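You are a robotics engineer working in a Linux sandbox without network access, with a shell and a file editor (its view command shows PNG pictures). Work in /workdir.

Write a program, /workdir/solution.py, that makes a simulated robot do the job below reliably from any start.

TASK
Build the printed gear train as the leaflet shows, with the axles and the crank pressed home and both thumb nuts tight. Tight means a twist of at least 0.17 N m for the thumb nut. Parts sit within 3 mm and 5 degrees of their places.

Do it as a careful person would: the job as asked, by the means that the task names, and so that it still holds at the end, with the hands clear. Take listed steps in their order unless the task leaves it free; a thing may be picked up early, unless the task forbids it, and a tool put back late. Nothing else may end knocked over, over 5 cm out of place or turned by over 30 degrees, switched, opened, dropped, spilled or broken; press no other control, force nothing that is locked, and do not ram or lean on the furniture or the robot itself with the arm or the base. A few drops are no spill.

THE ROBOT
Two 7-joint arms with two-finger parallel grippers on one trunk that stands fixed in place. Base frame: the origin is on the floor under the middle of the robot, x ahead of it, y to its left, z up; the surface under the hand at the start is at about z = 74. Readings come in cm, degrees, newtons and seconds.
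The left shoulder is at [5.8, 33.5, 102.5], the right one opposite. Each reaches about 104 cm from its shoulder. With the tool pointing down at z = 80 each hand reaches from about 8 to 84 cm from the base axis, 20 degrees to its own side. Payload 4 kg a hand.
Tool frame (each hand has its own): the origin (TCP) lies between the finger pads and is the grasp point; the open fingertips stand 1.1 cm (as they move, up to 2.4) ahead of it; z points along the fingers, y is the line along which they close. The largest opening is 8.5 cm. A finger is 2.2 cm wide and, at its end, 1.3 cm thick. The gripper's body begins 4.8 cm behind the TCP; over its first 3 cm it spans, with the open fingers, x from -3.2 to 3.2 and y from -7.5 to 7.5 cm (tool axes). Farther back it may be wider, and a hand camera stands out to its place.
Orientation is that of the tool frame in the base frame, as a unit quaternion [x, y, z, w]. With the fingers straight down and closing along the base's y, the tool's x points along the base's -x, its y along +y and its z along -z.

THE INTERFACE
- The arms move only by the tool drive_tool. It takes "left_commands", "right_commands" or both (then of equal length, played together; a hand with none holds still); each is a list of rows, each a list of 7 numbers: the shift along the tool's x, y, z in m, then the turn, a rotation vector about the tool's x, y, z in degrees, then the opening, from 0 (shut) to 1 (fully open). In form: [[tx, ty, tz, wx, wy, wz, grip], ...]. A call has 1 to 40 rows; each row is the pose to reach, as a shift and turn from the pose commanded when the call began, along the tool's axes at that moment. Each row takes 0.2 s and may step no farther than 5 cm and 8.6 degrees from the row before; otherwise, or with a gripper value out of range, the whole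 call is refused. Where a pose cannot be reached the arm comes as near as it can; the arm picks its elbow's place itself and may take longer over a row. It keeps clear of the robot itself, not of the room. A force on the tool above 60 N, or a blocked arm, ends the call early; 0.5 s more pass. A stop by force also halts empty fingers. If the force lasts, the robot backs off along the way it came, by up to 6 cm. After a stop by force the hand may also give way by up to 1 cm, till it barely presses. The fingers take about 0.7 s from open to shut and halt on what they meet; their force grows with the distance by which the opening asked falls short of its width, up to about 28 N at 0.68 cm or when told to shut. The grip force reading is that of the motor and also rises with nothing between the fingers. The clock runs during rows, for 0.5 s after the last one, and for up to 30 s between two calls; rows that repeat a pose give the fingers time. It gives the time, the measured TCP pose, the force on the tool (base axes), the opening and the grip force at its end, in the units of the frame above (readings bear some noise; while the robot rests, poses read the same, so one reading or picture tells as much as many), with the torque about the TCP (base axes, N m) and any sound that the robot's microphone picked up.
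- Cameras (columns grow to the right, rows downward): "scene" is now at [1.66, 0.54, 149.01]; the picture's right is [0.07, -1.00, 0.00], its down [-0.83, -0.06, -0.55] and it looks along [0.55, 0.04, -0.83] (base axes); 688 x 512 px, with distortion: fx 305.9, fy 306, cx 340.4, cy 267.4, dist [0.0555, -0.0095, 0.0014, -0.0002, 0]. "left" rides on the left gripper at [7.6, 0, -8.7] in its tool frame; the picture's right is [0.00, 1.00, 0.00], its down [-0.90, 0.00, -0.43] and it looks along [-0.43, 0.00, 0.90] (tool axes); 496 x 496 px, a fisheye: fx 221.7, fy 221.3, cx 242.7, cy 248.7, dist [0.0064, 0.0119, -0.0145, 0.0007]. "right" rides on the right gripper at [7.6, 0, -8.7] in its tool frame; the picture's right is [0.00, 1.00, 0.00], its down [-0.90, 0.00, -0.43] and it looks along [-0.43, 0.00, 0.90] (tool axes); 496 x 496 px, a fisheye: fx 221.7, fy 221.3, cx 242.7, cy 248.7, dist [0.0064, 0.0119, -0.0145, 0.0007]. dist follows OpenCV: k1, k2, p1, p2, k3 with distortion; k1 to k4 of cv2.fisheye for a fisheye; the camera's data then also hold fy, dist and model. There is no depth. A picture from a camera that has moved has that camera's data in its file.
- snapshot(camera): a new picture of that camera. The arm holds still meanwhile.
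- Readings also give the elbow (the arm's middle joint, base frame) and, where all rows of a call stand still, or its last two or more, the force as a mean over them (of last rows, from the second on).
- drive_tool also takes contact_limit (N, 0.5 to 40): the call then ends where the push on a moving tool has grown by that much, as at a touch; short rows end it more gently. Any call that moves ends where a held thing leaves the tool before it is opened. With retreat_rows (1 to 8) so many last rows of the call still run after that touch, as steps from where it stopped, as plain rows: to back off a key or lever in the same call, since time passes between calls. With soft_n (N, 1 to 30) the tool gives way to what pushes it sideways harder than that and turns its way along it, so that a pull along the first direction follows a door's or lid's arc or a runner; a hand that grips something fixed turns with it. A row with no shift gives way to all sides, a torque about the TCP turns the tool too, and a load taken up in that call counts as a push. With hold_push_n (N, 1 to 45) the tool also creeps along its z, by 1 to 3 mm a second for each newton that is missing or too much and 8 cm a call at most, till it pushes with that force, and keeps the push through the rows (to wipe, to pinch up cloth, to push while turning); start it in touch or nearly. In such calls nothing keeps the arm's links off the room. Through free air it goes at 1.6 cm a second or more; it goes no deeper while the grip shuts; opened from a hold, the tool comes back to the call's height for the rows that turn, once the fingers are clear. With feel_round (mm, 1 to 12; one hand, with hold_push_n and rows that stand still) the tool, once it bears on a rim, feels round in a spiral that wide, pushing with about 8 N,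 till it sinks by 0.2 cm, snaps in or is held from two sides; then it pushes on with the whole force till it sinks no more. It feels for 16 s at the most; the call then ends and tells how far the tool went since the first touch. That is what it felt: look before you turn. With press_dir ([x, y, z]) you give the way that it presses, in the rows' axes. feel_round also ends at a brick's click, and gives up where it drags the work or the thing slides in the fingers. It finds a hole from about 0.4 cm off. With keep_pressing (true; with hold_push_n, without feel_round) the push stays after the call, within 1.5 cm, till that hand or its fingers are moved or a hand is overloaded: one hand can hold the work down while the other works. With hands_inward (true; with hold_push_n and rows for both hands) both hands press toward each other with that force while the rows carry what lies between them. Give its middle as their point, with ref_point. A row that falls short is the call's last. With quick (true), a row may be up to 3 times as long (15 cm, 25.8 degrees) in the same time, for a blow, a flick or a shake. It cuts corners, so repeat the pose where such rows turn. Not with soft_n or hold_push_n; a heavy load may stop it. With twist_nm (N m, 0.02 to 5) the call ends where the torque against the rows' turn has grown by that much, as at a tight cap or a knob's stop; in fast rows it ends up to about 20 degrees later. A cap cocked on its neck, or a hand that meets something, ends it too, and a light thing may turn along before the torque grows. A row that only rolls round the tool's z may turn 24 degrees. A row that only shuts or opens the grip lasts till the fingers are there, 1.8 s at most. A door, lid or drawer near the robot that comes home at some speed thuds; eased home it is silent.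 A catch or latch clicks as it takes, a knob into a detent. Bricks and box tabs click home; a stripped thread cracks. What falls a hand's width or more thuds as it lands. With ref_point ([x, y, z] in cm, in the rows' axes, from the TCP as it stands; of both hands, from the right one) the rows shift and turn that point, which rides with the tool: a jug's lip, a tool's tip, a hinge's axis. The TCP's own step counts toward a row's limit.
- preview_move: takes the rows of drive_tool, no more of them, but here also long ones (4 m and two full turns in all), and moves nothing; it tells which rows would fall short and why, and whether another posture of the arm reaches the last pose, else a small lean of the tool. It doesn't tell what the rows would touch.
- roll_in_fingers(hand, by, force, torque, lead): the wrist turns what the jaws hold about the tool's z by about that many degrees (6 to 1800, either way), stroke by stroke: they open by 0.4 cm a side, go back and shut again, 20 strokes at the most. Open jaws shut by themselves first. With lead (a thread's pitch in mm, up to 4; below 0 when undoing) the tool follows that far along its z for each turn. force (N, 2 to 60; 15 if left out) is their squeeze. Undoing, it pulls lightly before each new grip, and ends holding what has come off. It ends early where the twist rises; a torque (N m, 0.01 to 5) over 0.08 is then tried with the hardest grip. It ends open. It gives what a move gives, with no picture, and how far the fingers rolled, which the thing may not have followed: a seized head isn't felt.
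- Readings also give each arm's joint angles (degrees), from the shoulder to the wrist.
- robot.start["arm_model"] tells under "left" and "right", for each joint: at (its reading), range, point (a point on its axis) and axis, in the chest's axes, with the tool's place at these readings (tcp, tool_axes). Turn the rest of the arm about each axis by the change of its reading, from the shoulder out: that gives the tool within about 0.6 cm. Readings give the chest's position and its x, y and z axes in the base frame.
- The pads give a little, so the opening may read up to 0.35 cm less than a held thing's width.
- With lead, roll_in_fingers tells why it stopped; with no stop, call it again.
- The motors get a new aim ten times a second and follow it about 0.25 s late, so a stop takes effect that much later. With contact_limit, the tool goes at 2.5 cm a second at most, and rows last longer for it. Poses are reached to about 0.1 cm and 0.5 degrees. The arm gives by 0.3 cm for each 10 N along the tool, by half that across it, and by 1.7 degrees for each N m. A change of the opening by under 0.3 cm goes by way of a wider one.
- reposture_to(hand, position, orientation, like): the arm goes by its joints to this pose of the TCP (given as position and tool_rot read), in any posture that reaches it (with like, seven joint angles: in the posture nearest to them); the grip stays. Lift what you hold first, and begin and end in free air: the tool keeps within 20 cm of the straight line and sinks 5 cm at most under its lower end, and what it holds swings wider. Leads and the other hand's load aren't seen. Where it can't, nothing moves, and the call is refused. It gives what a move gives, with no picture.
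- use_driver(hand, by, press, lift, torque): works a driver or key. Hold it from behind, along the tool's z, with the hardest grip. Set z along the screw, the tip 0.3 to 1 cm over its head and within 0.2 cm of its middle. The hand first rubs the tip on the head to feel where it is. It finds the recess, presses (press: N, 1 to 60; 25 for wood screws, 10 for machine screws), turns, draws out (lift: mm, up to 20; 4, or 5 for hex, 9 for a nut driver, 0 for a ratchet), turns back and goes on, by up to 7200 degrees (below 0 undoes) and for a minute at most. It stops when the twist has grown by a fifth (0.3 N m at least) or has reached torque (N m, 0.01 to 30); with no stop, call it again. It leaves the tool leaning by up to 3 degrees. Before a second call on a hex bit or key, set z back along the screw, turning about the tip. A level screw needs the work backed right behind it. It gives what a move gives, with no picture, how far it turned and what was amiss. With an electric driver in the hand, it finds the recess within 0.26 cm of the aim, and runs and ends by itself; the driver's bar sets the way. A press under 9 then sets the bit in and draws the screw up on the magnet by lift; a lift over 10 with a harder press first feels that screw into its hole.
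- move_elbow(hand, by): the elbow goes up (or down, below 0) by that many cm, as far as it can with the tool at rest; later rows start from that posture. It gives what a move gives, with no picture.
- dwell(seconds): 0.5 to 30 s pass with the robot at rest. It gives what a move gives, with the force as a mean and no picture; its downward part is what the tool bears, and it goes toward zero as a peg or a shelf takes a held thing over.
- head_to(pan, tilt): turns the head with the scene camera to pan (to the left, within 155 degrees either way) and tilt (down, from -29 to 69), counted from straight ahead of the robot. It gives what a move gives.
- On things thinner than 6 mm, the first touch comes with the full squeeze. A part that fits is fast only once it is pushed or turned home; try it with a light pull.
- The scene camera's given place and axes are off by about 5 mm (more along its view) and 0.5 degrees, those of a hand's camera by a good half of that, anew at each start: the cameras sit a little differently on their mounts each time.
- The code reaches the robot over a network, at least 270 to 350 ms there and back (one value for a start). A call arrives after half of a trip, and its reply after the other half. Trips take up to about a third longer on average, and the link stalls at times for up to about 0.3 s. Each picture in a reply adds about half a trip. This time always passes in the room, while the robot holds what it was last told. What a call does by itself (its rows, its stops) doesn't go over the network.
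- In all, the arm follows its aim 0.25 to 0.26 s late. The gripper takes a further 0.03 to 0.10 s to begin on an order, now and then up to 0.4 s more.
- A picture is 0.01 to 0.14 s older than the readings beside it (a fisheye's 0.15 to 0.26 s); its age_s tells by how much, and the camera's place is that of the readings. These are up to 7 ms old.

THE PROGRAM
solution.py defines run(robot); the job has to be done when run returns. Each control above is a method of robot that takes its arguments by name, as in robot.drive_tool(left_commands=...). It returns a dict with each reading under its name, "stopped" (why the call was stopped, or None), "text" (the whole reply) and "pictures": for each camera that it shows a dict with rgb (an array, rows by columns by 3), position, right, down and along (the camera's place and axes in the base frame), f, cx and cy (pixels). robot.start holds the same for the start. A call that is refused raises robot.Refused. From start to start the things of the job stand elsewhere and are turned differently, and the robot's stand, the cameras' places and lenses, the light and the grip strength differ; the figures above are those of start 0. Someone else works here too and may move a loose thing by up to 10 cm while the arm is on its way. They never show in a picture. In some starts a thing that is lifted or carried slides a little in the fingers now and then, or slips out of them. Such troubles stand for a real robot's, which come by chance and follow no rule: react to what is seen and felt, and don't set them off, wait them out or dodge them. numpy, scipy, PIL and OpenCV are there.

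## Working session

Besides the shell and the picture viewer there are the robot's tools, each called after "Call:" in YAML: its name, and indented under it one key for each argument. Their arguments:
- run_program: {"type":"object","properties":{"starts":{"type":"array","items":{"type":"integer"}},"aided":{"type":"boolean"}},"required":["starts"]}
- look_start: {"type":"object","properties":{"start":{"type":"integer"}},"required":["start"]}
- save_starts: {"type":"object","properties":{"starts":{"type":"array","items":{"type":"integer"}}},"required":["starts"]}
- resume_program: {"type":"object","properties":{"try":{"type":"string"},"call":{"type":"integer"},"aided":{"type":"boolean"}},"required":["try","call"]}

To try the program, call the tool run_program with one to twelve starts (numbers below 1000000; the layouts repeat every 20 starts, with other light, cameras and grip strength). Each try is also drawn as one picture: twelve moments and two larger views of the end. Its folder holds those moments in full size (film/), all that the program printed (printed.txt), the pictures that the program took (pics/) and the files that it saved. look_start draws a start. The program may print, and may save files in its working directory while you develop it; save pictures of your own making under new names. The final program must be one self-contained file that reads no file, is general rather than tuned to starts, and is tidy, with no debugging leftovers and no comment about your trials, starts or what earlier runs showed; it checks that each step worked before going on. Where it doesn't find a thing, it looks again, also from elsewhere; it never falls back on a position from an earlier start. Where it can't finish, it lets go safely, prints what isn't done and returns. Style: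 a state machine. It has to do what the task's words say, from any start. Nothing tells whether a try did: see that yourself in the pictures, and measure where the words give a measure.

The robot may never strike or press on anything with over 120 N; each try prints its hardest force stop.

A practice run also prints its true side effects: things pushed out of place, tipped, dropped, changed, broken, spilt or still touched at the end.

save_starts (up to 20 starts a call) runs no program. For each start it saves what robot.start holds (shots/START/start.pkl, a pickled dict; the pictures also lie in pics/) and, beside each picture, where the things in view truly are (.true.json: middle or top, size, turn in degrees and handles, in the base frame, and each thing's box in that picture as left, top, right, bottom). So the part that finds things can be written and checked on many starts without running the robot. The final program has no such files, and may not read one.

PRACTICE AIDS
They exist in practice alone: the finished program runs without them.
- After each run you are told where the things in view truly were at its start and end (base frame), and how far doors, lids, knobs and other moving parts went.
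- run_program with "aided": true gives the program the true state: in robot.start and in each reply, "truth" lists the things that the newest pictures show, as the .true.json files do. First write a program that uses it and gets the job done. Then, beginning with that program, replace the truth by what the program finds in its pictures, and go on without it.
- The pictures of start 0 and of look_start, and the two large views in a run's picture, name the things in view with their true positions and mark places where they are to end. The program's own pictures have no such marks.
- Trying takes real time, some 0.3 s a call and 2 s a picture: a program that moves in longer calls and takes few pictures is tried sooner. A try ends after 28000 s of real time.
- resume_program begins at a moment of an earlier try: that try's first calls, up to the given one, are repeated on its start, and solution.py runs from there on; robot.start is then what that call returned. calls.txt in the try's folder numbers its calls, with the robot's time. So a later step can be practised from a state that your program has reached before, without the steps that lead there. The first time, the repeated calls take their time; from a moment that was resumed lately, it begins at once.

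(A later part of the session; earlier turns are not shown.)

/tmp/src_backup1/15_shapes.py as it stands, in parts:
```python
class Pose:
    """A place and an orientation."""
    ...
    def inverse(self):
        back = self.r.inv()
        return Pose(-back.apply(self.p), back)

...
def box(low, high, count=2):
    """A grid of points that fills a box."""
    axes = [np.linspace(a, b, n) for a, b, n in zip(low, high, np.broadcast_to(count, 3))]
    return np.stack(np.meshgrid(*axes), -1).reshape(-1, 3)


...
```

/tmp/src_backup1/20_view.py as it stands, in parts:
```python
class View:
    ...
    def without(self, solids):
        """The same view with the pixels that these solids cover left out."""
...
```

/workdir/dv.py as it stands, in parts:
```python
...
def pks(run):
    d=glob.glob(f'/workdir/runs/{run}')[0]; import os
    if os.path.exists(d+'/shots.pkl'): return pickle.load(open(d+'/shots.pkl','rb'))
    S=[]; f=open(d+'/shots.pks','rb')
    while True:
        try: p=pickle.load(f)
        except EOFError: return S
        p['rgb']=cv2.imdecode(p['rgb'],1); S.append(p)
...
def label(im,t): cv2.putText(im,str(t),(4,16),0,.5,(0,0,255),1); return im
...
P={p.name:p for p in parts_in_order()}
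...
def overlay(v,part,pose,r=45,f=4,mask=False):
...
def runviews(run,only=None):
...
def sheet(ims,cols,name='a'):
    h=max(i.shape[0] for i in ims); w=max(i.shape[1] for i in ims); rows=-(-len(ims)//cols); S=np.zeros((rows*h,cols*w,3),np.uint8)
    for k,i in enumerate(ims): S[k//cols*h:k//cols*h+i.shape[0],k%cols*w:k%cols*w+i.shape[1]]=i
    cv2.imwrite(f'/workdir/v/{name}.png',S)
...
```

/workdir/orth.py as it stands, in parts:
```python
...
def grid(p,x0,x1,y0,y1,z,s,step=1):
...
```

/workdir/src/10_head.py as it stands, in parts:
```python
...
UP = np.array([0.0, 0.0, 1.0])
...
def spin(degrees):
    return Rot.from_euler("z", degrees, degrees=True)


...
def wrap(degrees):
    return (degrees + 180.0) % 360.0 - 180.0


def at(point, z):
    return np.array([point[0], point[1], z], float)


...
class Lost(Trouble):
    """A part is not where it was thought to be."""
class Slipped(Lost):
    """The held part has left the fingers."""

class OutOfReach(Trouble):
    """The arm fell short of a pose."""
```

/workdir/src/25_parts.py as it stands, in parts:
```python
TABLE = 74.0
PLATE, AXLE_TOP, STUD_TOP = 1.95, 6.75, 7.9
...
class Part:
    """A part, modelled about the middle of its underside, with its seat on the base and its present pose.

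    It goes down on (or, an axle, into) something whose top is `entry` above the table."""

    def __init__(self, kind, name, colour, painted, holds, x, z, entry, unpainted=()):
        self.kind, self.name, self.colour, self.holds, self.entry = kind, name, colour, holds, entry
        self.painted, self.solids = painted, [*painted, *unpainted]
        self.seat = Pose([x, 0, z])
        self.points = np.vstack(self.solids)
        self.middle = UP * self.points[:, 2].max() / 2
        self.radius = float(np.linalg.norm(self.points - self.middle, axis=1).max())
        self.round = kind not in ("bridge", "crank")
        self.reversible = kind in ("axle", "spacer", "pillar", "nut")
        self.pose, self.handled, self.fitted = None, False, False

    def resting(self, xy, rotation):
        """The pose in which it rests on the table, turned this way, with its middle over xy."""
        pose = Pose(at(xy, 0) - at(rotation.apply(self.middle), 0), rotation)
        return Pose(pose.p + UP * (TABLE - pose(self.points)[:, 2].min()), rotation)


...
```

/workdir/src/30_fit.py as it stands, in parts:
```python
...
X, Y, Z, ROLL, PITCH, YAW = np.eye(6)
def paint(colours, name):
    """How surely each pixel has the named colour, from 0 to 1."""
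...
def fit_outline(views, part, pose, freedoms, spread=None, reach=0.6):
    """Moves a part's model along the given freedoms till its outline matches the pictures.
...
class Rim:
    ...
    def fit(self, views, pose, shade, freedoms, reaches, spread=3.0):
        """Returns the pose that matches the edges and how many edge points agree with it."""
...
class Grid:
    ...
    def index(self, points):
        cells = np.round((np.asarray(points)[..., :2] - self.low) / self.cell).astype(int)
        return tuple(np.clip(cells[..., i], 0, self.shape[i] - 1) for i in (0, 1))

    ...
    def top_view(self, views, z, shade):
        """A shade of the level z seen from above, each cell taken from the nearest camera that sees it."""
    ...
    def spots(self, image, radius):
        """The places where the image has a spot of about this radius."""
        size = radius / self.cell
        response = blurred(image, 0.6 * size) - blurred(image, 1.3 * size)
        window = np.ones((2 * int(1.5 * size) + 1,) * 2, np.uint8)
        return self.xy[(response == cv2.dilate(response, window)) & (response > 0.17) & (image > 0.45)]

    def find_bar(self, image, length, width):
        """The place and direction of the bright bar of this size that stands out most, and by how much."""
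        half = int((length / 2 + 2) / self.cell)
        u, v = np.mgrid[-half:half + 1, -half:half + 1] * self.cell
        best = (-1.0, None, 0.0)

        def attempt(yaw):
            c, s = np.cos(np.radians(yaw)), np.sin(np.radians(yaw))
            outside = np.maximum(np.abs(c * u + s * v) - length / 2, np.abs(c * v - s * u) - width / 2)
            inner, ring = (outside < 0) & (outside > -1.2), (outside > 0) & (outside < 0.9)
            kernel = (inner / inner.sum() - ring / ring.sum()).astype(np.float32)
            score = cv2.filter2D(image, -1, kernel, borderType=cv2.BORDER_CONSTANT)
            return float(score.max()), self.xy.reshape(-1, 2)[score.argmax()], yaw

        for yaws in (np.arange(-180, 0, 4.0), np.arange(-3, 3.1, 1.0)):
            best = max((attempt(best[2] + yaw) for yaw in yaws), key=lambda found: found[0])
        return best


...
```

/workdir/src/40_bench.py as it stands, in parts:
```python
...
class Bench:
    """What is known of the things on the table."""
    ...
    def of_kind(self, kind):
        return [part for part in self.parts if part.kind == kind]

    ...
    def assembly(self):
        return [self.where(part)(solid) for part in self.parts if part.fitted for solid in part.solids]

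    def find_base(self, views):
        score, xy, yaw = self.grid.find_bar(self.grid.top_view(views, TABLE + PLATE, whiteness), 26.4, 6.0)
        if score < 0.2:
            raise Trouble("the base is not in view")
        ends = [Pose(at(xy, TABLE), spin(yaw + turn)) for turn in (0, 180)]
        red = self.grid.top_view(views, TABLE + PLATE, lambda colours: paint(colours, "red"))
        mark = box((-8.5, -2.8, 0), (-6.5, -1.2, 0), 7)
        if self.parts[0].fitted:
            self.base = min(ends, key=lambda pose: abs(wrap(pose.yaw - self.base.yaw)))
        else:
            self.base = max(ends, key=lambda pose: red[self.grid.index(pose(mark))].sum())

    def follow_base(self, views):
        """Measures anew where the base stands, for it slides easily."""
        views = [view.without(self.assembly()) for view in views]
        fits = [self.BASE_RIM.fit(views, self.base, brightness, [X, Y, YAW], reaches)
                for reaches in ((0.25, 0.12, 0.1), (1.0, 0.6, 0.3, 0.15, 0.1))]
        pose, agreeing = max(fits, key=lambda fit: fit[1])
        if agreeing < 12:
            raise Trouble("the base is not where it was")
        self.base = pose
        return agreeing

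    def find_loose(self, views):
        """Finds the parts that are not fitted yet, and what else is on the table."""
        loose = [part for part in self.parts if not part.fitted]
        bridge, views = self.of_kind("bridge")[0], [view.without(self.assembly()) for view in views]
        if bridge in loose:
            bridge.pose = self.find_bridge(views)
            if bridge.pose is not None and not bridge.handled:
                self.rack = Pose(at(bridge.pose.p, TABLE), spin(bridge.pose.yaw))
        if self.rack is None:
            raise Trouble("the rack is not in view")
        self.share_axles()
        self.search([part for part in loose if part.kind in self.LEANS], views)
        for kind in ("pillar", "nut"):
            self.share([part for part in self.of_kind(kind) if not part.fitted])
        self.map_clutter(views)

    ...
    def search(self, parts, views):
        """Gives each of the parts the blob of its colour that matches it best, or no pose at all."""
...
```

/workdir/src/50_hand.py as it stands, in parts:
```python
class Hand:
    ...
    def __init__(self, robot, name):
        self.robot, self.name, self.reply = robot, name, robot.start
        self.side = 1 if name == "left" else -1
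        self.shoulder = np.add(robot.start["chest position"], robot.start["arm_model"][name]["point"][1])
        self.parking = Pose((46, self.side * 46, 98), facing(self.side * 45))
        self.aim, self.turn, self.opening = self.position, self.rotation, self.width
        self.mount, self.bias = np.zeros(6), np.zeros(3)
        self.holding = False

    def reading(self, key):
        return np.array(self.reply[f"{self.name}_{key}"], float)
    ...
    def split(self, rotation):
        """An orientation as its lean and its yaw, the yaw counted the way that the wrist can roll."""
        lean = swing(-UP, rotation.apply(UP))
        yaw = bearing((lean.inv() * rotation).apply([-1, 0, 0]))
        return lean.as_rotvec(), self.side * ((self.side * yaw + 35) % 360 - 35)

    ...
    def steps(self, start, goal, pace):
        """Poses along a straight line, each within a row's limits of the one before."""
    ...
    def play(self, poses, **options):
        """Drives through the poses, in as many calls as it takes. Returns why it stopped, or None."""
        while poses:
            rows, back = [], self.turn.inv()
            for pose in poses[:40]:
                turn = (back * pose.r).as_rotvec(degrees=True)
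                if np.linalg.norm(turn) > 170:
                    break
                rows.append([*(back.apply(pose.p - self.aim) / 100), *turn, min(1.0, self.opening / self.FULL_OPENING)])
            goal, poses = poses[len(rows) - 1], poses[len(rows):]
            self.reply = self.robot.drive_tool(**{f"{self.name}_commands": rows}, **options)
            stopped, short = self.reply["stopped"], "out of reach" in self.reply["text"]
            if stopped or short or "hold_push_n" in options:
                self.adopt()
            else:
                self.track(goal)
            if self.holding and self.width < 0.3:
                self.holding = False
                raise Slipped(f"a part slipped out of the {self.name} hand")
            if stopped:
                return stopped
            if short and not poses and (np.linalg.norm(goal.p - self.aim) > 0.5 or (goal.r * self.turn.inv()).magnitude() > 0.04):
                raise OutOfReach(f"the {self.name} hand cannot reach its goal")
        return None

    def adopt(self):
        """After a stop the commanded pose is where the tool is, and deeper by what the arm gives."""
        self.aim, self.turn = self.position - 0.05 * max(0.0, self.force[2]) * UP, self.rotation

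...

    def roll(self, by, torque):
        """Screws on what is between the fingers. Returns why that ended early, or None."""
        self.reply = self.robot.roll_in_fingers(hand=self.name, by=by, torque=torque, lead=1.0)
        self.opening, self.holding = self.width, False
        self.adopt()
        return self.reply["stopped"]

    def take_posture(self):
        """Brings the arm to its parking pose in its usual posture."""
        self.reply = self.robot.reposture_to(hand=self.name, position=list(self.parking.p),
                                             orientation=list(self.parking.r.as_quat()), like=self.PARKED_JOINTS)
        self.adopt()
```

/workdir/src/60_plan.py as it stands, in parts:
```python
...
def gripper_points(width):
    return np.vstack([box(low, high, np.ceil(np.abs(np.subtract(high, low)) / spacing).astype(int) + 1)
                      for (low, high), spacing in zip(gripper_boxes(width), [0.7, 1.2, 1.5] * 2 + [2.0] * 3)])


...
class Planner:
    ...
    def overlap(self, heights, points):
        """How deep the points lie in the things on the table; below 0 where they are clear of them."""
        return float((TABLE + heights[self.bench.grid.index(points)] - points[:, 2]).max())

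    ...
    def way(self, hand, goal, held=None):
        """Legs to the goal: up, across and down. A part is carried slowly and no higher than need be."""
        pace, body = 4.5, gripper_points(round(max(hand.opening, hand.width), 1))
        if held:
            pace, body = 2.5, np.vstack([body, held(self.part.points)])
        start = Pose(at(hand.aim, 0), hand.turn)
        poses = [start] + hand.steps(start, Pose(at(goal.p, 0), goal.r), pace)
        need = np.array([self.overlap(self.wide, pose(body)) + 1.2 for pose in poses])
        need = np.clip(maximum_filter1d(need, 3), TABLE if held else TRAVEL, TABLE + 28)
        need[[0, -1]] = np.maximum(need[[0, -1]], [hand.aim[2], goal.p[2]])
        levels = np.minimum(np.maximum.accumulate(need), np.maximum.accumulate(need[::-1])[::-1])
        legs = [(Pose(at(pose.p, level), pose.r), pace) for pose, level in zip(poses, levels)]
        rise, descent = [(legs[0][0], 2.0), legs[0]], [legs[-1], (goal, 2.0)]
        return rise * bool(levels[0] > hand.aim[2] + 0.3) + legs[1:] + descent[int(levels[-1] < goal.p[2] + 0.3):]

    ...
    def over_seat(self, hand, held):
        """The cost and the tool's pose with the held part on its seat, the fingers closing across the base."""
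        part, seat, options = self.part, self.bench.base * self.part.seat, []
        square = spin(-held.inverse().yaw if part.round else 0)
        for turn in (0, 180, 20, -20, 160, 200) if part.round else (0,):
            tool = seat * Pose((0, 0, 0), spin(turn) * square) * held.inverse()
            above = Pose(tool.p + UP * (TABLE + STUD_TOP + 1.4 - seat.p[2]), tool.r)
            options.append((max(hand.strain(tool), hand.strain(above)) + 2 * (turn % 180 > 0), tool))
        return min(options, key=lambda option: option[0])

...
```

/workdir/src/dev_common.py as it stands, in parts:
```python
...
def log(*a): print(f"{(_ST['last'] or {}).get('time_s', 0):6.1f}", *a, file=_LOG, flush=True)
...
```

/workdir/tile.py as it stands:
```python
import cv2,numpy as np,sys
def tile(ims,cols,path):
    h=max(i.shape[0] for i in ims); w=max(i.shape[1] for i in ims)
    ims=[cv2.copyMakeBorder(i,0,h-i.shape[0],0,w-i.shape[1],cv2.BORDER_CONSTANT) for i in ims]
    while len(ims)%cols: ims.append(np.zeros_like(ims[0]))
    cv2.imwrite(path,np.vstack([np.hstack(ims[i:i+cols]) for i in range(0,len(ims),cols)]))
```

View /workdir/v/a.png

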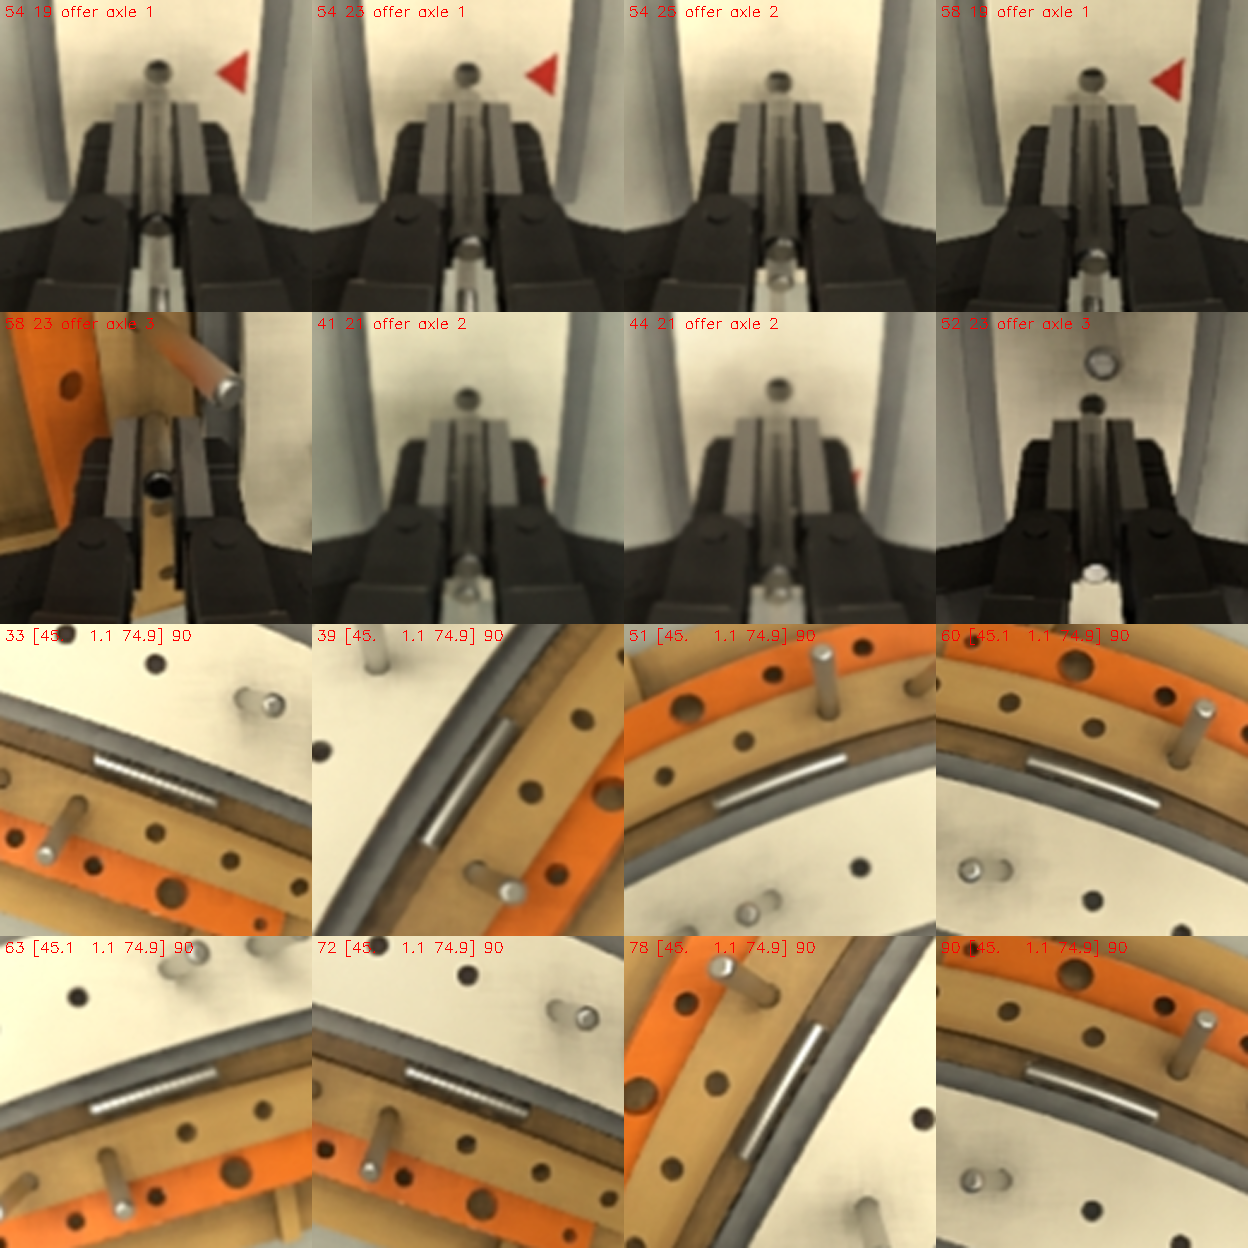

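```bash
cd /workdir; grep -ho "heard: [a-z ,]*" runs/016_*/log.txt | sort | uniq -c; grep -H "heard" runs/016_*/log.txt | grep -v "heard: snap'" | sed -E 's/  +/ /g; s/\[ ?[-0-9. ]*\]//g' | cut -c1-60,100-260 | head -20; grep "heard" runs/016_start46/log.txt | awk '{print $1}' | tr '\n' ' '; cat > t13.py <<'E'
from dv import *
import re
ims=[]
for s in (44,50,59):
    S=pks(f'016_start{s}'); idx=[i for i,p in enumerate(S) if p['tag'].startswith('check') and ('spacer' in p['tag'] or 'output' in p['tag'])]
    for v in runviews(f'016_start{s}',idx):
        if v:
            t=[t for t in v.truth if 'base' in t['name']][0]; part=P[v.tag[6:]]
            L=[l for l in open(f'runs/016_start{s}/log.txt') if 'held' in l and float(l.split()[0])<v.p['t']][-1]
            m=re.search(r'base \[([^\]]*)\] (\S+)',L); base=Pose(np.array(m[1].split(),float),spin(float(m[2])))
            ims.append(label(overlay(v,part,base*part.seat,50,3),f'{s} {v.i} {v.tag}'))
sheet(ims,4)
E
python3 t13.py
```

```text
      2 heard: pop
     59 heard: snap
runs/016_start54/log.txt: 132.5 l 3 {'contact_limit': 10}  F
runs/016_start54/log.txt: 153.5 l 3 {'contact_limit': 10}  F
126.7 163.4 199.3 225.9 260.1 Traceback (most recent call last):
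  File "/workdir/t13.py", line 10, in <module>
    m=re.search(r'base \[([^\]]*)\] (\S+)',L); base=Pose(np.array(m[1].split(),float),spin(float(m[2])))
                                                                  ~^^^
TypeError: 'NoneType' object is not subscriptable
```

View /workdir/v/a.png

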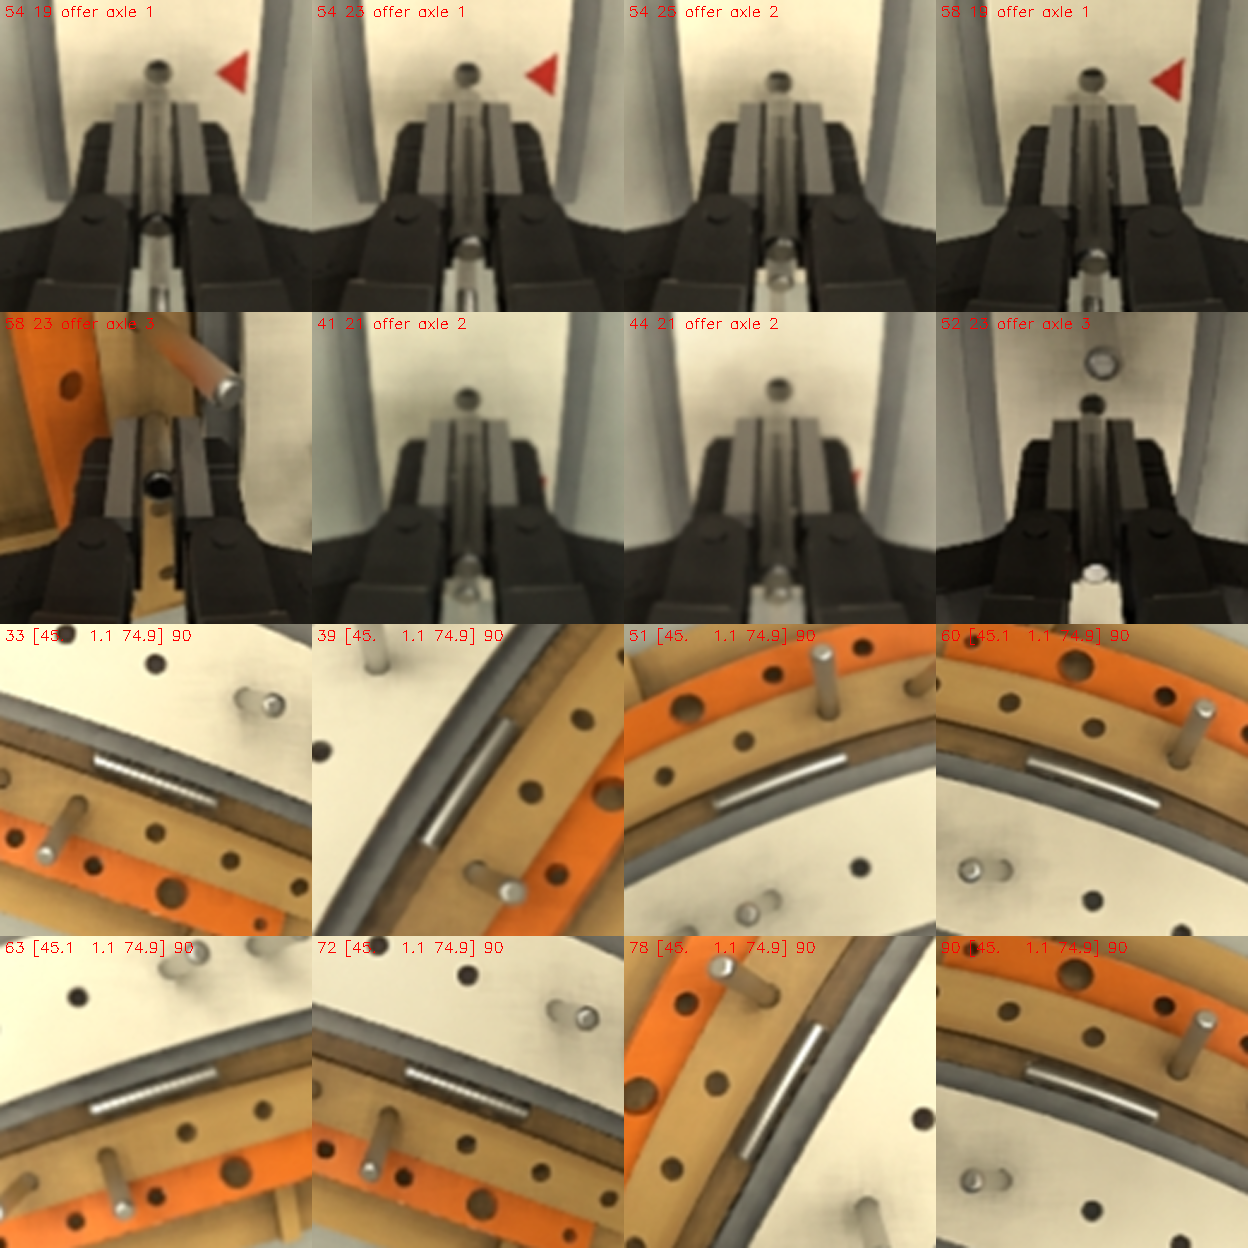

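```bash
cd /workdir; cat >> dv.py <<'E'
def base_at(run,t):
    import re
    L=[l for l in open(glob.glob(f'/workdir/runs/{run}*')[0]+'/log.txt') if ' base [' in l and 'held' in l and float(l.split()[0])<t][-1]
    m=re.search(r'base \[([^\]]*)\] (\S+)',L); return Pose(np.array(m[1].split(),float),spin(float(m[2])))
E
cat > t13.py <<'E'
from dv import *
ims=[]
for s in (44,50,59):
    S=pks(f'016_start{s}'); idx=[i for i,p in enumerate(S) if p['tag'].startswith('check') and ('spacer' in p['tag'] or 'output' in p['tag'])]
    for v in runviews(f'016_start{s}',idx):
        if v:
            part=P[v.tag[6:]]; base=base_at(f'016_start{s}',v.p['t'])
            ims.append(label(overlay(v,part,base*part.seat,50,2.5),f'{s} {v.i} {v.tag}'))
sheet(ims,4)
E
python3 t13.py
```

```text
(no output)
```

View /workdir/v/a.png

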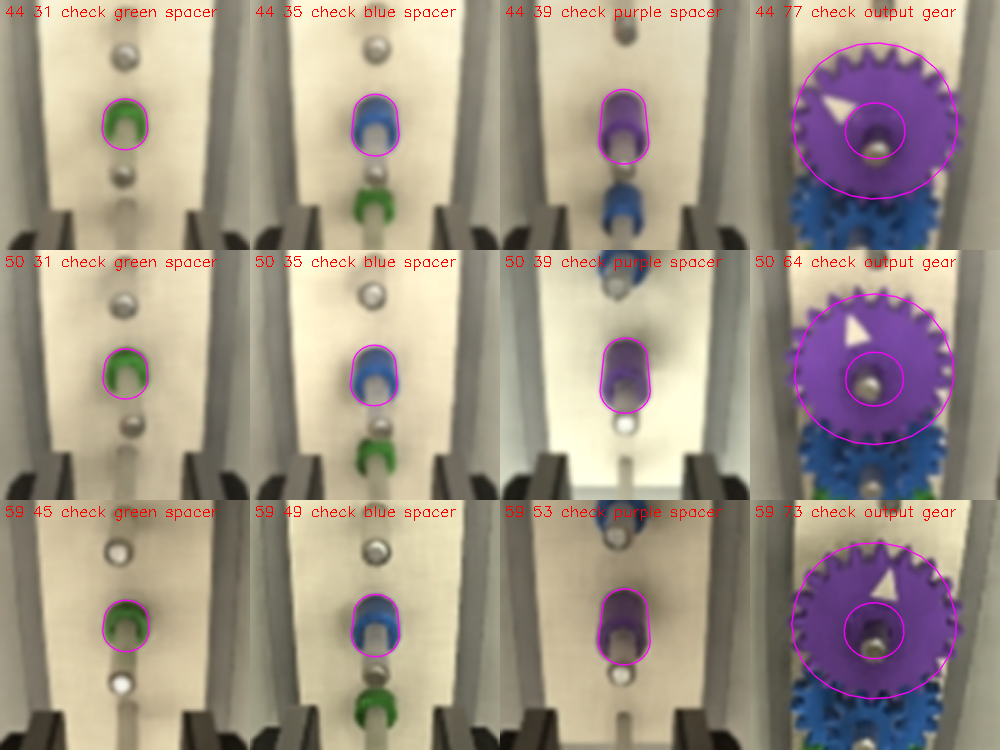

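```bash
cd /workdir; cp -r src /tmp/src_016; python3 - <<'E'
import re
def sub(f,a,b):
    s=open(f).read(); assert s.count(a)==1,(f,a,s.count(a)); open(f,'w').write(s.replace(a,b))
sub('src/30_fit.py','''        return self.xy[(response == cv2.dilate(response, window)) & (response > 0.17) & (image > 0.45)]''',
'''        return self.xy[(response == cv2.dilate(response, window)) & (response > 0.17)]''')
sub('src/30_fit.py','''    def find_bar(self, image, length, width):
        """The place and direction of the bright bar of this size that stands out most, and by how much."""''','''    def find_bar(self, image, length, width, within=True):
        """How much the best bright bar of this size with its middle in the given cells stands out, its place and its yaw."""''')
sub('src/30_fit.py','''borderType=cv2.BORDER_CONSTANT)
''','''borderType=cv2.BORDER_CONSTANT) * within
''')
s=open('src/40_bench.py').read()
a=s.index('    def find_base('); b=s.index('    def find_loose(')
s=s[:a]+'''    def find_base(self, views):
        """Looks for the white plate: anywhere at first, later only where it can have been pushed to."""
        within = self.base is None or np.linalg.norm(self.grid.xy - self.base.p[:2], axis=-1) < 12
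        score, xy, yaw = self.grid.find_bar(self.grid.top_view(views, TABLE + PLATE, whiteness), 26.4, 6.0, within)
        if score < (0.2 if self.base is None else 0.08):
            raise Lost("the base is not in view")
        ends = [Pose(at(xy, TABLE), spin(yaw + turn)) for turn in (0, 180)]
        if self.base is None:
            red = self.grid.top_view(views, TABLE + PLATE, lambda colours: paint(colours, "red"))
            mark = box((-8.5, -2.8, 0), (-6.5, -1.2, 0), 7)
            return max(ends, key=lambda pose: red[self.grid.index(pose(mark))].sum())
        return min(ends, key=lambda pose: abs(wrap(pose.yaw - self.base.yaw)))

    def follow_base(self, views, guesses=()):
        """Measures anew where the base stands, for it slides easily: by its plate, or by the bridge once that is on."""
        bridge = self.of_kind("bridge")[0]
        rim, shade, seat = self.BRIDGE_RIM, orangeness, bridge.seat
        if not bridge.fitted:
            rim, shade, seat = self.BASE_RIM, brightness, Pose((0, 0, 0))
            views = [view.without(self.assembly()) for view in views]
        pose, agreeing = rim.fit(views, self.base * seat, shade, [X, Y, YAW], (0.25, 0.12, 0.1), [0.06, 0.06, 0.2])
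        for guess in (self.base, *guesses):
            moved, count = rim.fit(views, guess * seat, shade, [X, Y, YAW], (1.0, 0.6, 0.3, 0.15, 0.1), [0.5, 0.5, 2.0])
            if count > 1.25 * agreeing + 5:
                pose, agreeing = moved, count
        if agreeing < 10:
            raise Lost("the base is not where it was")
        self.base = pose * seat.inverse()
        return agreeing

'''+s[b:]
open('src/40_bench.py','w').write(s)
E
cat > t14.py <<'E'
from dv import *
import re,sys
from multiprocessing import Pool
def one(s):
    run=f'016_start{s}'; S=pks(run); idx=[i for i,p in enumerate(S) if p['tag'].startswith(('check','offer'))]
    B=Bench(); B.base=base_at(run,140); out=[]; names=[p.name for p in B.parts]
    for v in runviews(run,idx):
        if not v: continue
        st,name=v.tag.split(' ',1); k=names.index(name); part=B.parts[k]
        for j,p in enumerate(B.parts): p.fitted=j<k
        T=[t for t in v.truth if 'base' in t['name']]
        pose=B.base*part.seat
        if st=='offer': pose=Pose(pose.p+UP*(part.entry-part.seat.p[2]+1.3),pose.r)
        try: n=B.follow_base([v.without([pose(x) for x in part.solids])])
        except Trouble: n=0
        e=B.base.r.inv().apply(B.base.p-at(T[0]['centre'],TABLE))[:2] if T else np.zeros(2)
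        out.append((v.i,v.tag,n,e,wrap(B.base.yaw-T[0]['yaw']+90)%180-90 if T else 0))
    E=np.array([o[3] for o in out]); 
    return f"{s} max err {np.abs(E).max(0)} last {E[-1]} n min {sorted(o[2] for o in out)[:4]} "+' | '.join(f'{o[0]} {o[1]} {o[2]} {o[3]}' for o in out if o[2]<16 or np.abs(o[3]).max()>0.2)[:300]
print('\n'.join(Pool(6).map(one,(41,44,46,48,50,52,53,54,57,59))))
E
nproc; time python3 t14.py
```

```text
2
41 max err [0.1  0.05] last [-0.03 -0.  ] n min [32, 42, 53, 54] 
44 max err [0.23 0.1 ] last [-0.07 -0.03] n min [11, 27, 29, 30] 98 check thumb nut 1 38 [ 0.23 -0.02] | 102 check thumb nut 2 11 [-0.07 -0.03]
46 max err [0.32 0.07] last [ 0.04 -0.03] n min [30, 45, 49, 51] 59 offer pinion 30 [0.32 0.02] | 60 check pinion 45 [0.24 0.02]
48 max err [0.2  0.14] last [0.01 0.14] n min [0, 34, 41, 42] 118 check thumb nut 2 0 [0.01 0.14]
50 max err [0.15 0.14] last [0.05 0.1 ] n min [31, 32, 35, 39] 
52 max err [0.07 0.06] last [-0.02 -0.03] n min [0, 37, 43, 44] 85 check thumb nut 2 0 [-0.02 -0.03]
53 max err [0.09 0.03] last [0.01 0.03] n min [66, 69, 97, 128] 
54 max err [0.14 0.06] last [ 0.14 -0.01] n min [0, 13, 16, 30] 66 offer pillar 1 13 [-0.01 -0.  ] | 79 check thumb nut 1 0 [ 0.14 -0.01]
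57 max err [0.07 0.05] last [0.03 0.02] n min [0, 0, 0, 0] 68 offer pillar 1 13 [ 0.01 -0.04] | 72 offer pillar 2 14 [ 0.01 -0.01] | 117 offer thumb nut 1 0 [0.03 0.02] | 118 offer thumb nut 1 0 [0.03 0.02] | 121 offer thumb nut 1 0 [0.03 0.02] | 122 offer thumb nut 1 0 [0.03 0.02] | 123 offer thumb nut 1 0 [0.03 0.02] | 126 offer thumb nut 1 0 [0.03 0.02] 
59 max err [0.09 0.1 ] last [-0.04  0.03] n min [0, 15, 20, 35] 81 offer pillar 1 15 [-0.03 -0.08] | 102 check thumb nut 2 0 [-0.04  0.03]
real	0m25.935s
user	0m45.341s
sys	0m3.915s
```

```bash
cd /workdir; cat > ed.py <<'E'
def sub(f,a,b):
    f='/workdir/src/'+f; s=open(f).read(); assert s.count(a)==1,(f,a,s.count(a)); open(f,'w').write(s.replace(a,b))
def between(f,a,b,new):
    """replace from the start of marker a up to (not including) marker b"""
    f='/workdir/src/'+f; s=open(f).read(); assert s.count(a)==1,(a,s.count(a)); i=s.index(a); j=s.index(b,i+1) if b else len(s)
    open(f,'w').write(s[:i]+new+s[j:])
E
python3 - <<'E'
from ed import *
sub('10_head.py','''class OutOfReach(Trouble):''','''class Slid(Trouble):
    """The held part has shifted in the fingers."""


class Misplaced(Trouble):
    """A part that was let go is not on its seat."""


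class OutOfReach(Trouble):''')
sub('25_parts.py','''        self.pose, self.handled, self.fitted = None, False, False
''','''        self.pressed = kind in ("axle", "crank")
        self.leeway = 2.0 if kind == "bridge" else float(np.clip(2 * self.middle[2] - holds[0].height + 0.2, 1.3, 3.0))
        self.pose, self.handled, self.entered, self.fitted = None, False, False, False
''')
sub('25_parts.py','''    It goes down on (or, an axle, into) something whose top is `entry` above the table."""''','''    It goes down on (or, an axle, into) something whose top is `entry` above the table. It is carried with
    `leeway` under it, for it may slide in the fingers."""''')
# hand
sub('50_hand.py','''        self.holding = False

    def reading''','''        self.holding = self.tugged = False

    def reading''')
between('50_hand.py','''            if self.holding and self.width < 0.3:''','''    def adopt''','''            self.tugged |= self.force[2] < -4 or "heard: pop" in self.reply["text"]
            if self.holding and self.width < 0.3:
                self.holding = False
                raise Slipped(f"a part slipped out of the {self.name} hand")
            if stopped:
                return stopped
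            if short and (np.linalg.norm(goal.p - self.aim) > 0.5 or (goal.r * self.turn.inv()).magnitude() > 0.04):
                raise OutOfReach(f"the {self.name} hand cannot reach its goal")
            if poses:
                poses = self.steps(self.commanded, poses[0], 4.5) + poses[1:] if short else poses
        return None

''')
sub('50_hand.py','''            if poses:
                poses = self.steps(self.commanded, poses[0], 4.5) + poses[1:] if short else poses
''','''            if short and poses:
                poses = self.steps(self.commanded, poses[0], 4.5) + poses[1:]
''')
between('50_hand.py','''    def roll(''','''    def take_posture''','''    def roll(self, by, torque):
        """Screws on what is between the fingers and turns the open fingers back. Returns why it ended early, or None."""
        before, wrist = self.commanded, self.reading("joint angles")[-1]
        self.reply = self.robot.roll_in_fingers(hand=self.name, by=by, torque=torque, lead=1.0)
        stopped, rough = self.reply["stopped"], self.side * (self.reading("joint angles")[-1] - wrist)
        self.opening, self.holding = max(self.width, 3.5), False
        self.adopt()
        back = rough + wrap(before.yaw - self.commanded.yaw - rough)
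        self.play([Pose(self.aim, spin(turn) * self.turn) for turn in np.linspace(0, back, int(abs(back) / 20) + 2)])
        return stopped

''')
# planner
sub('60_plan.py','''        pace, body = 4.5, gripper_points(round(max(hand.opening, hand.width), 1))
        if held:
            pace, body = 2.5, np.vstack([body, held(self.part.points)])
        start = Pose(at(hand.aim, 0), hand.turn)
        poses = [start] + hand.steps(start, Pose(at(goal.p, 0), goal.r), pace)
        need = np.array([self.overlap(self.wide, pose(body)) + 1.2 for pose in poses])
''','''        pace, body = 2.0 if held else 4.5, gripper_points(round(max(hand.opening, hand.width), 1))
        start = Pose(at(hand.aim, 0), hand.turn)
        poses = [start] + hand.steps(start, Pose(at(goal.p, 0), goal.r), pace)
        need = np.array([self.overlap(self.wide, pose(body)) + 1.2 for pose in poses])
        if held:
            need = np.maximum(need, [self.overlap(self.wide, (pose * held)(self.part.points)) + self.part.leeway for pose in poses])
''')
sub('60_plan.py','''(TABLE + STUD_TOP + 1.4 - seat.p[2])''','''(TABLE + STUD_TOP + part.leeway - seat.p[2])''')
E
cat > t15.py <<'E'
from dv import *
import sys
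from multiprocessing import Pool
def one(s):
    run=f'016_start{s}'; S=pks(run); L=open(f'runs/{run}/log.txt').read().split('\n'); out=[]
    import re
    for k,l in enumerate(L):
        m=re.search(r'snap (\d+) (\w+) offer (.*)',l)
        h=m and next((x for x in L[k:k+9] if 'held' in x),None)
        if not h or 'axle' in m[3] or 'bridge' in m[3]: continue
        part=P[m[3]]; a=re.findall(r'\[([^\]]*)\]',h.split('held')[1]); held=Pose(np.array(a[0].split(),float),Rot.from_rotvec(np.array(a[1].split(),float),degrees=True))
        out.append((int(m[1]),part,held))
    V=runviews(run,[o[0] for o in out]); R=[]
    for i,part,held in out:
        v=V[i]; x=v.tool.r.as_matrix()[:,0]
        pose,ov=fit_outline([v],part,v.tool*held,[np.r_[x,0,0,0]],reach=.3)
        R.append((part.name.rstrip(' 12'),ov[0],(v.tool.inverse()*pose).p[0]-held.p[0]))
    return R
R=sum(Pool(2).map(one,(41,44,46,48,50,52,54,59)),[])
for n in dict.fromkeys(r[0] for r in R): print(n,np.sort([r[1] for r in R if r[0]==n]),np.sort([r[2] for r in R if r[0]==n])[[0,-1]])
E
python3 t15.py
```

```text
green spacer [0.55 0.85 0.87 0.87 0.89 0.89 0.89 0.9 ] [-0.03  0.14]
blue spacer [0.88 0.88 0.89 0.89 0.9  0.9  0.9  0.9  0.92] [-0.01  0.13]
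purple spacer [0.88 0.88 0.88 0.89 0.89 0.9  0.9  0.91 0.91 0.92] [-0.06  0.04]
pinion [0.88 0.89 0.89 0.89 0.9  0.9  0.9  0.91] [-0.06  0.05]
yellow gear [0.79 0.82 0.82 0.85 0.85 0.86 0.86 0.89] [-0.13  0.04]
green gear [0.86 0.86 0.87 0.87 0.87 0.87 0.88 0.89] [-0.01  0.11]
blue gear [0.83 0.84 0.85 0.85 0.86 0.87 0.87 0.88 0.88] [-0.1   0.03]
output gear [0.87 0.88 0.88 0.89 0.89 0.89 0.9 ] [-0.01  0.12]
pillar [0.92 0.93 0.93 0.93 0.94 0.94 0.94 0.95 0.95 0.95 0.96 0.96] [-0.08  0.12]
thumb nut [0.9  0.9  0.91 0.91 0.91 0.92 0.92 0.93 0.93 0.94 0.95] [-0.12  0.07]
```

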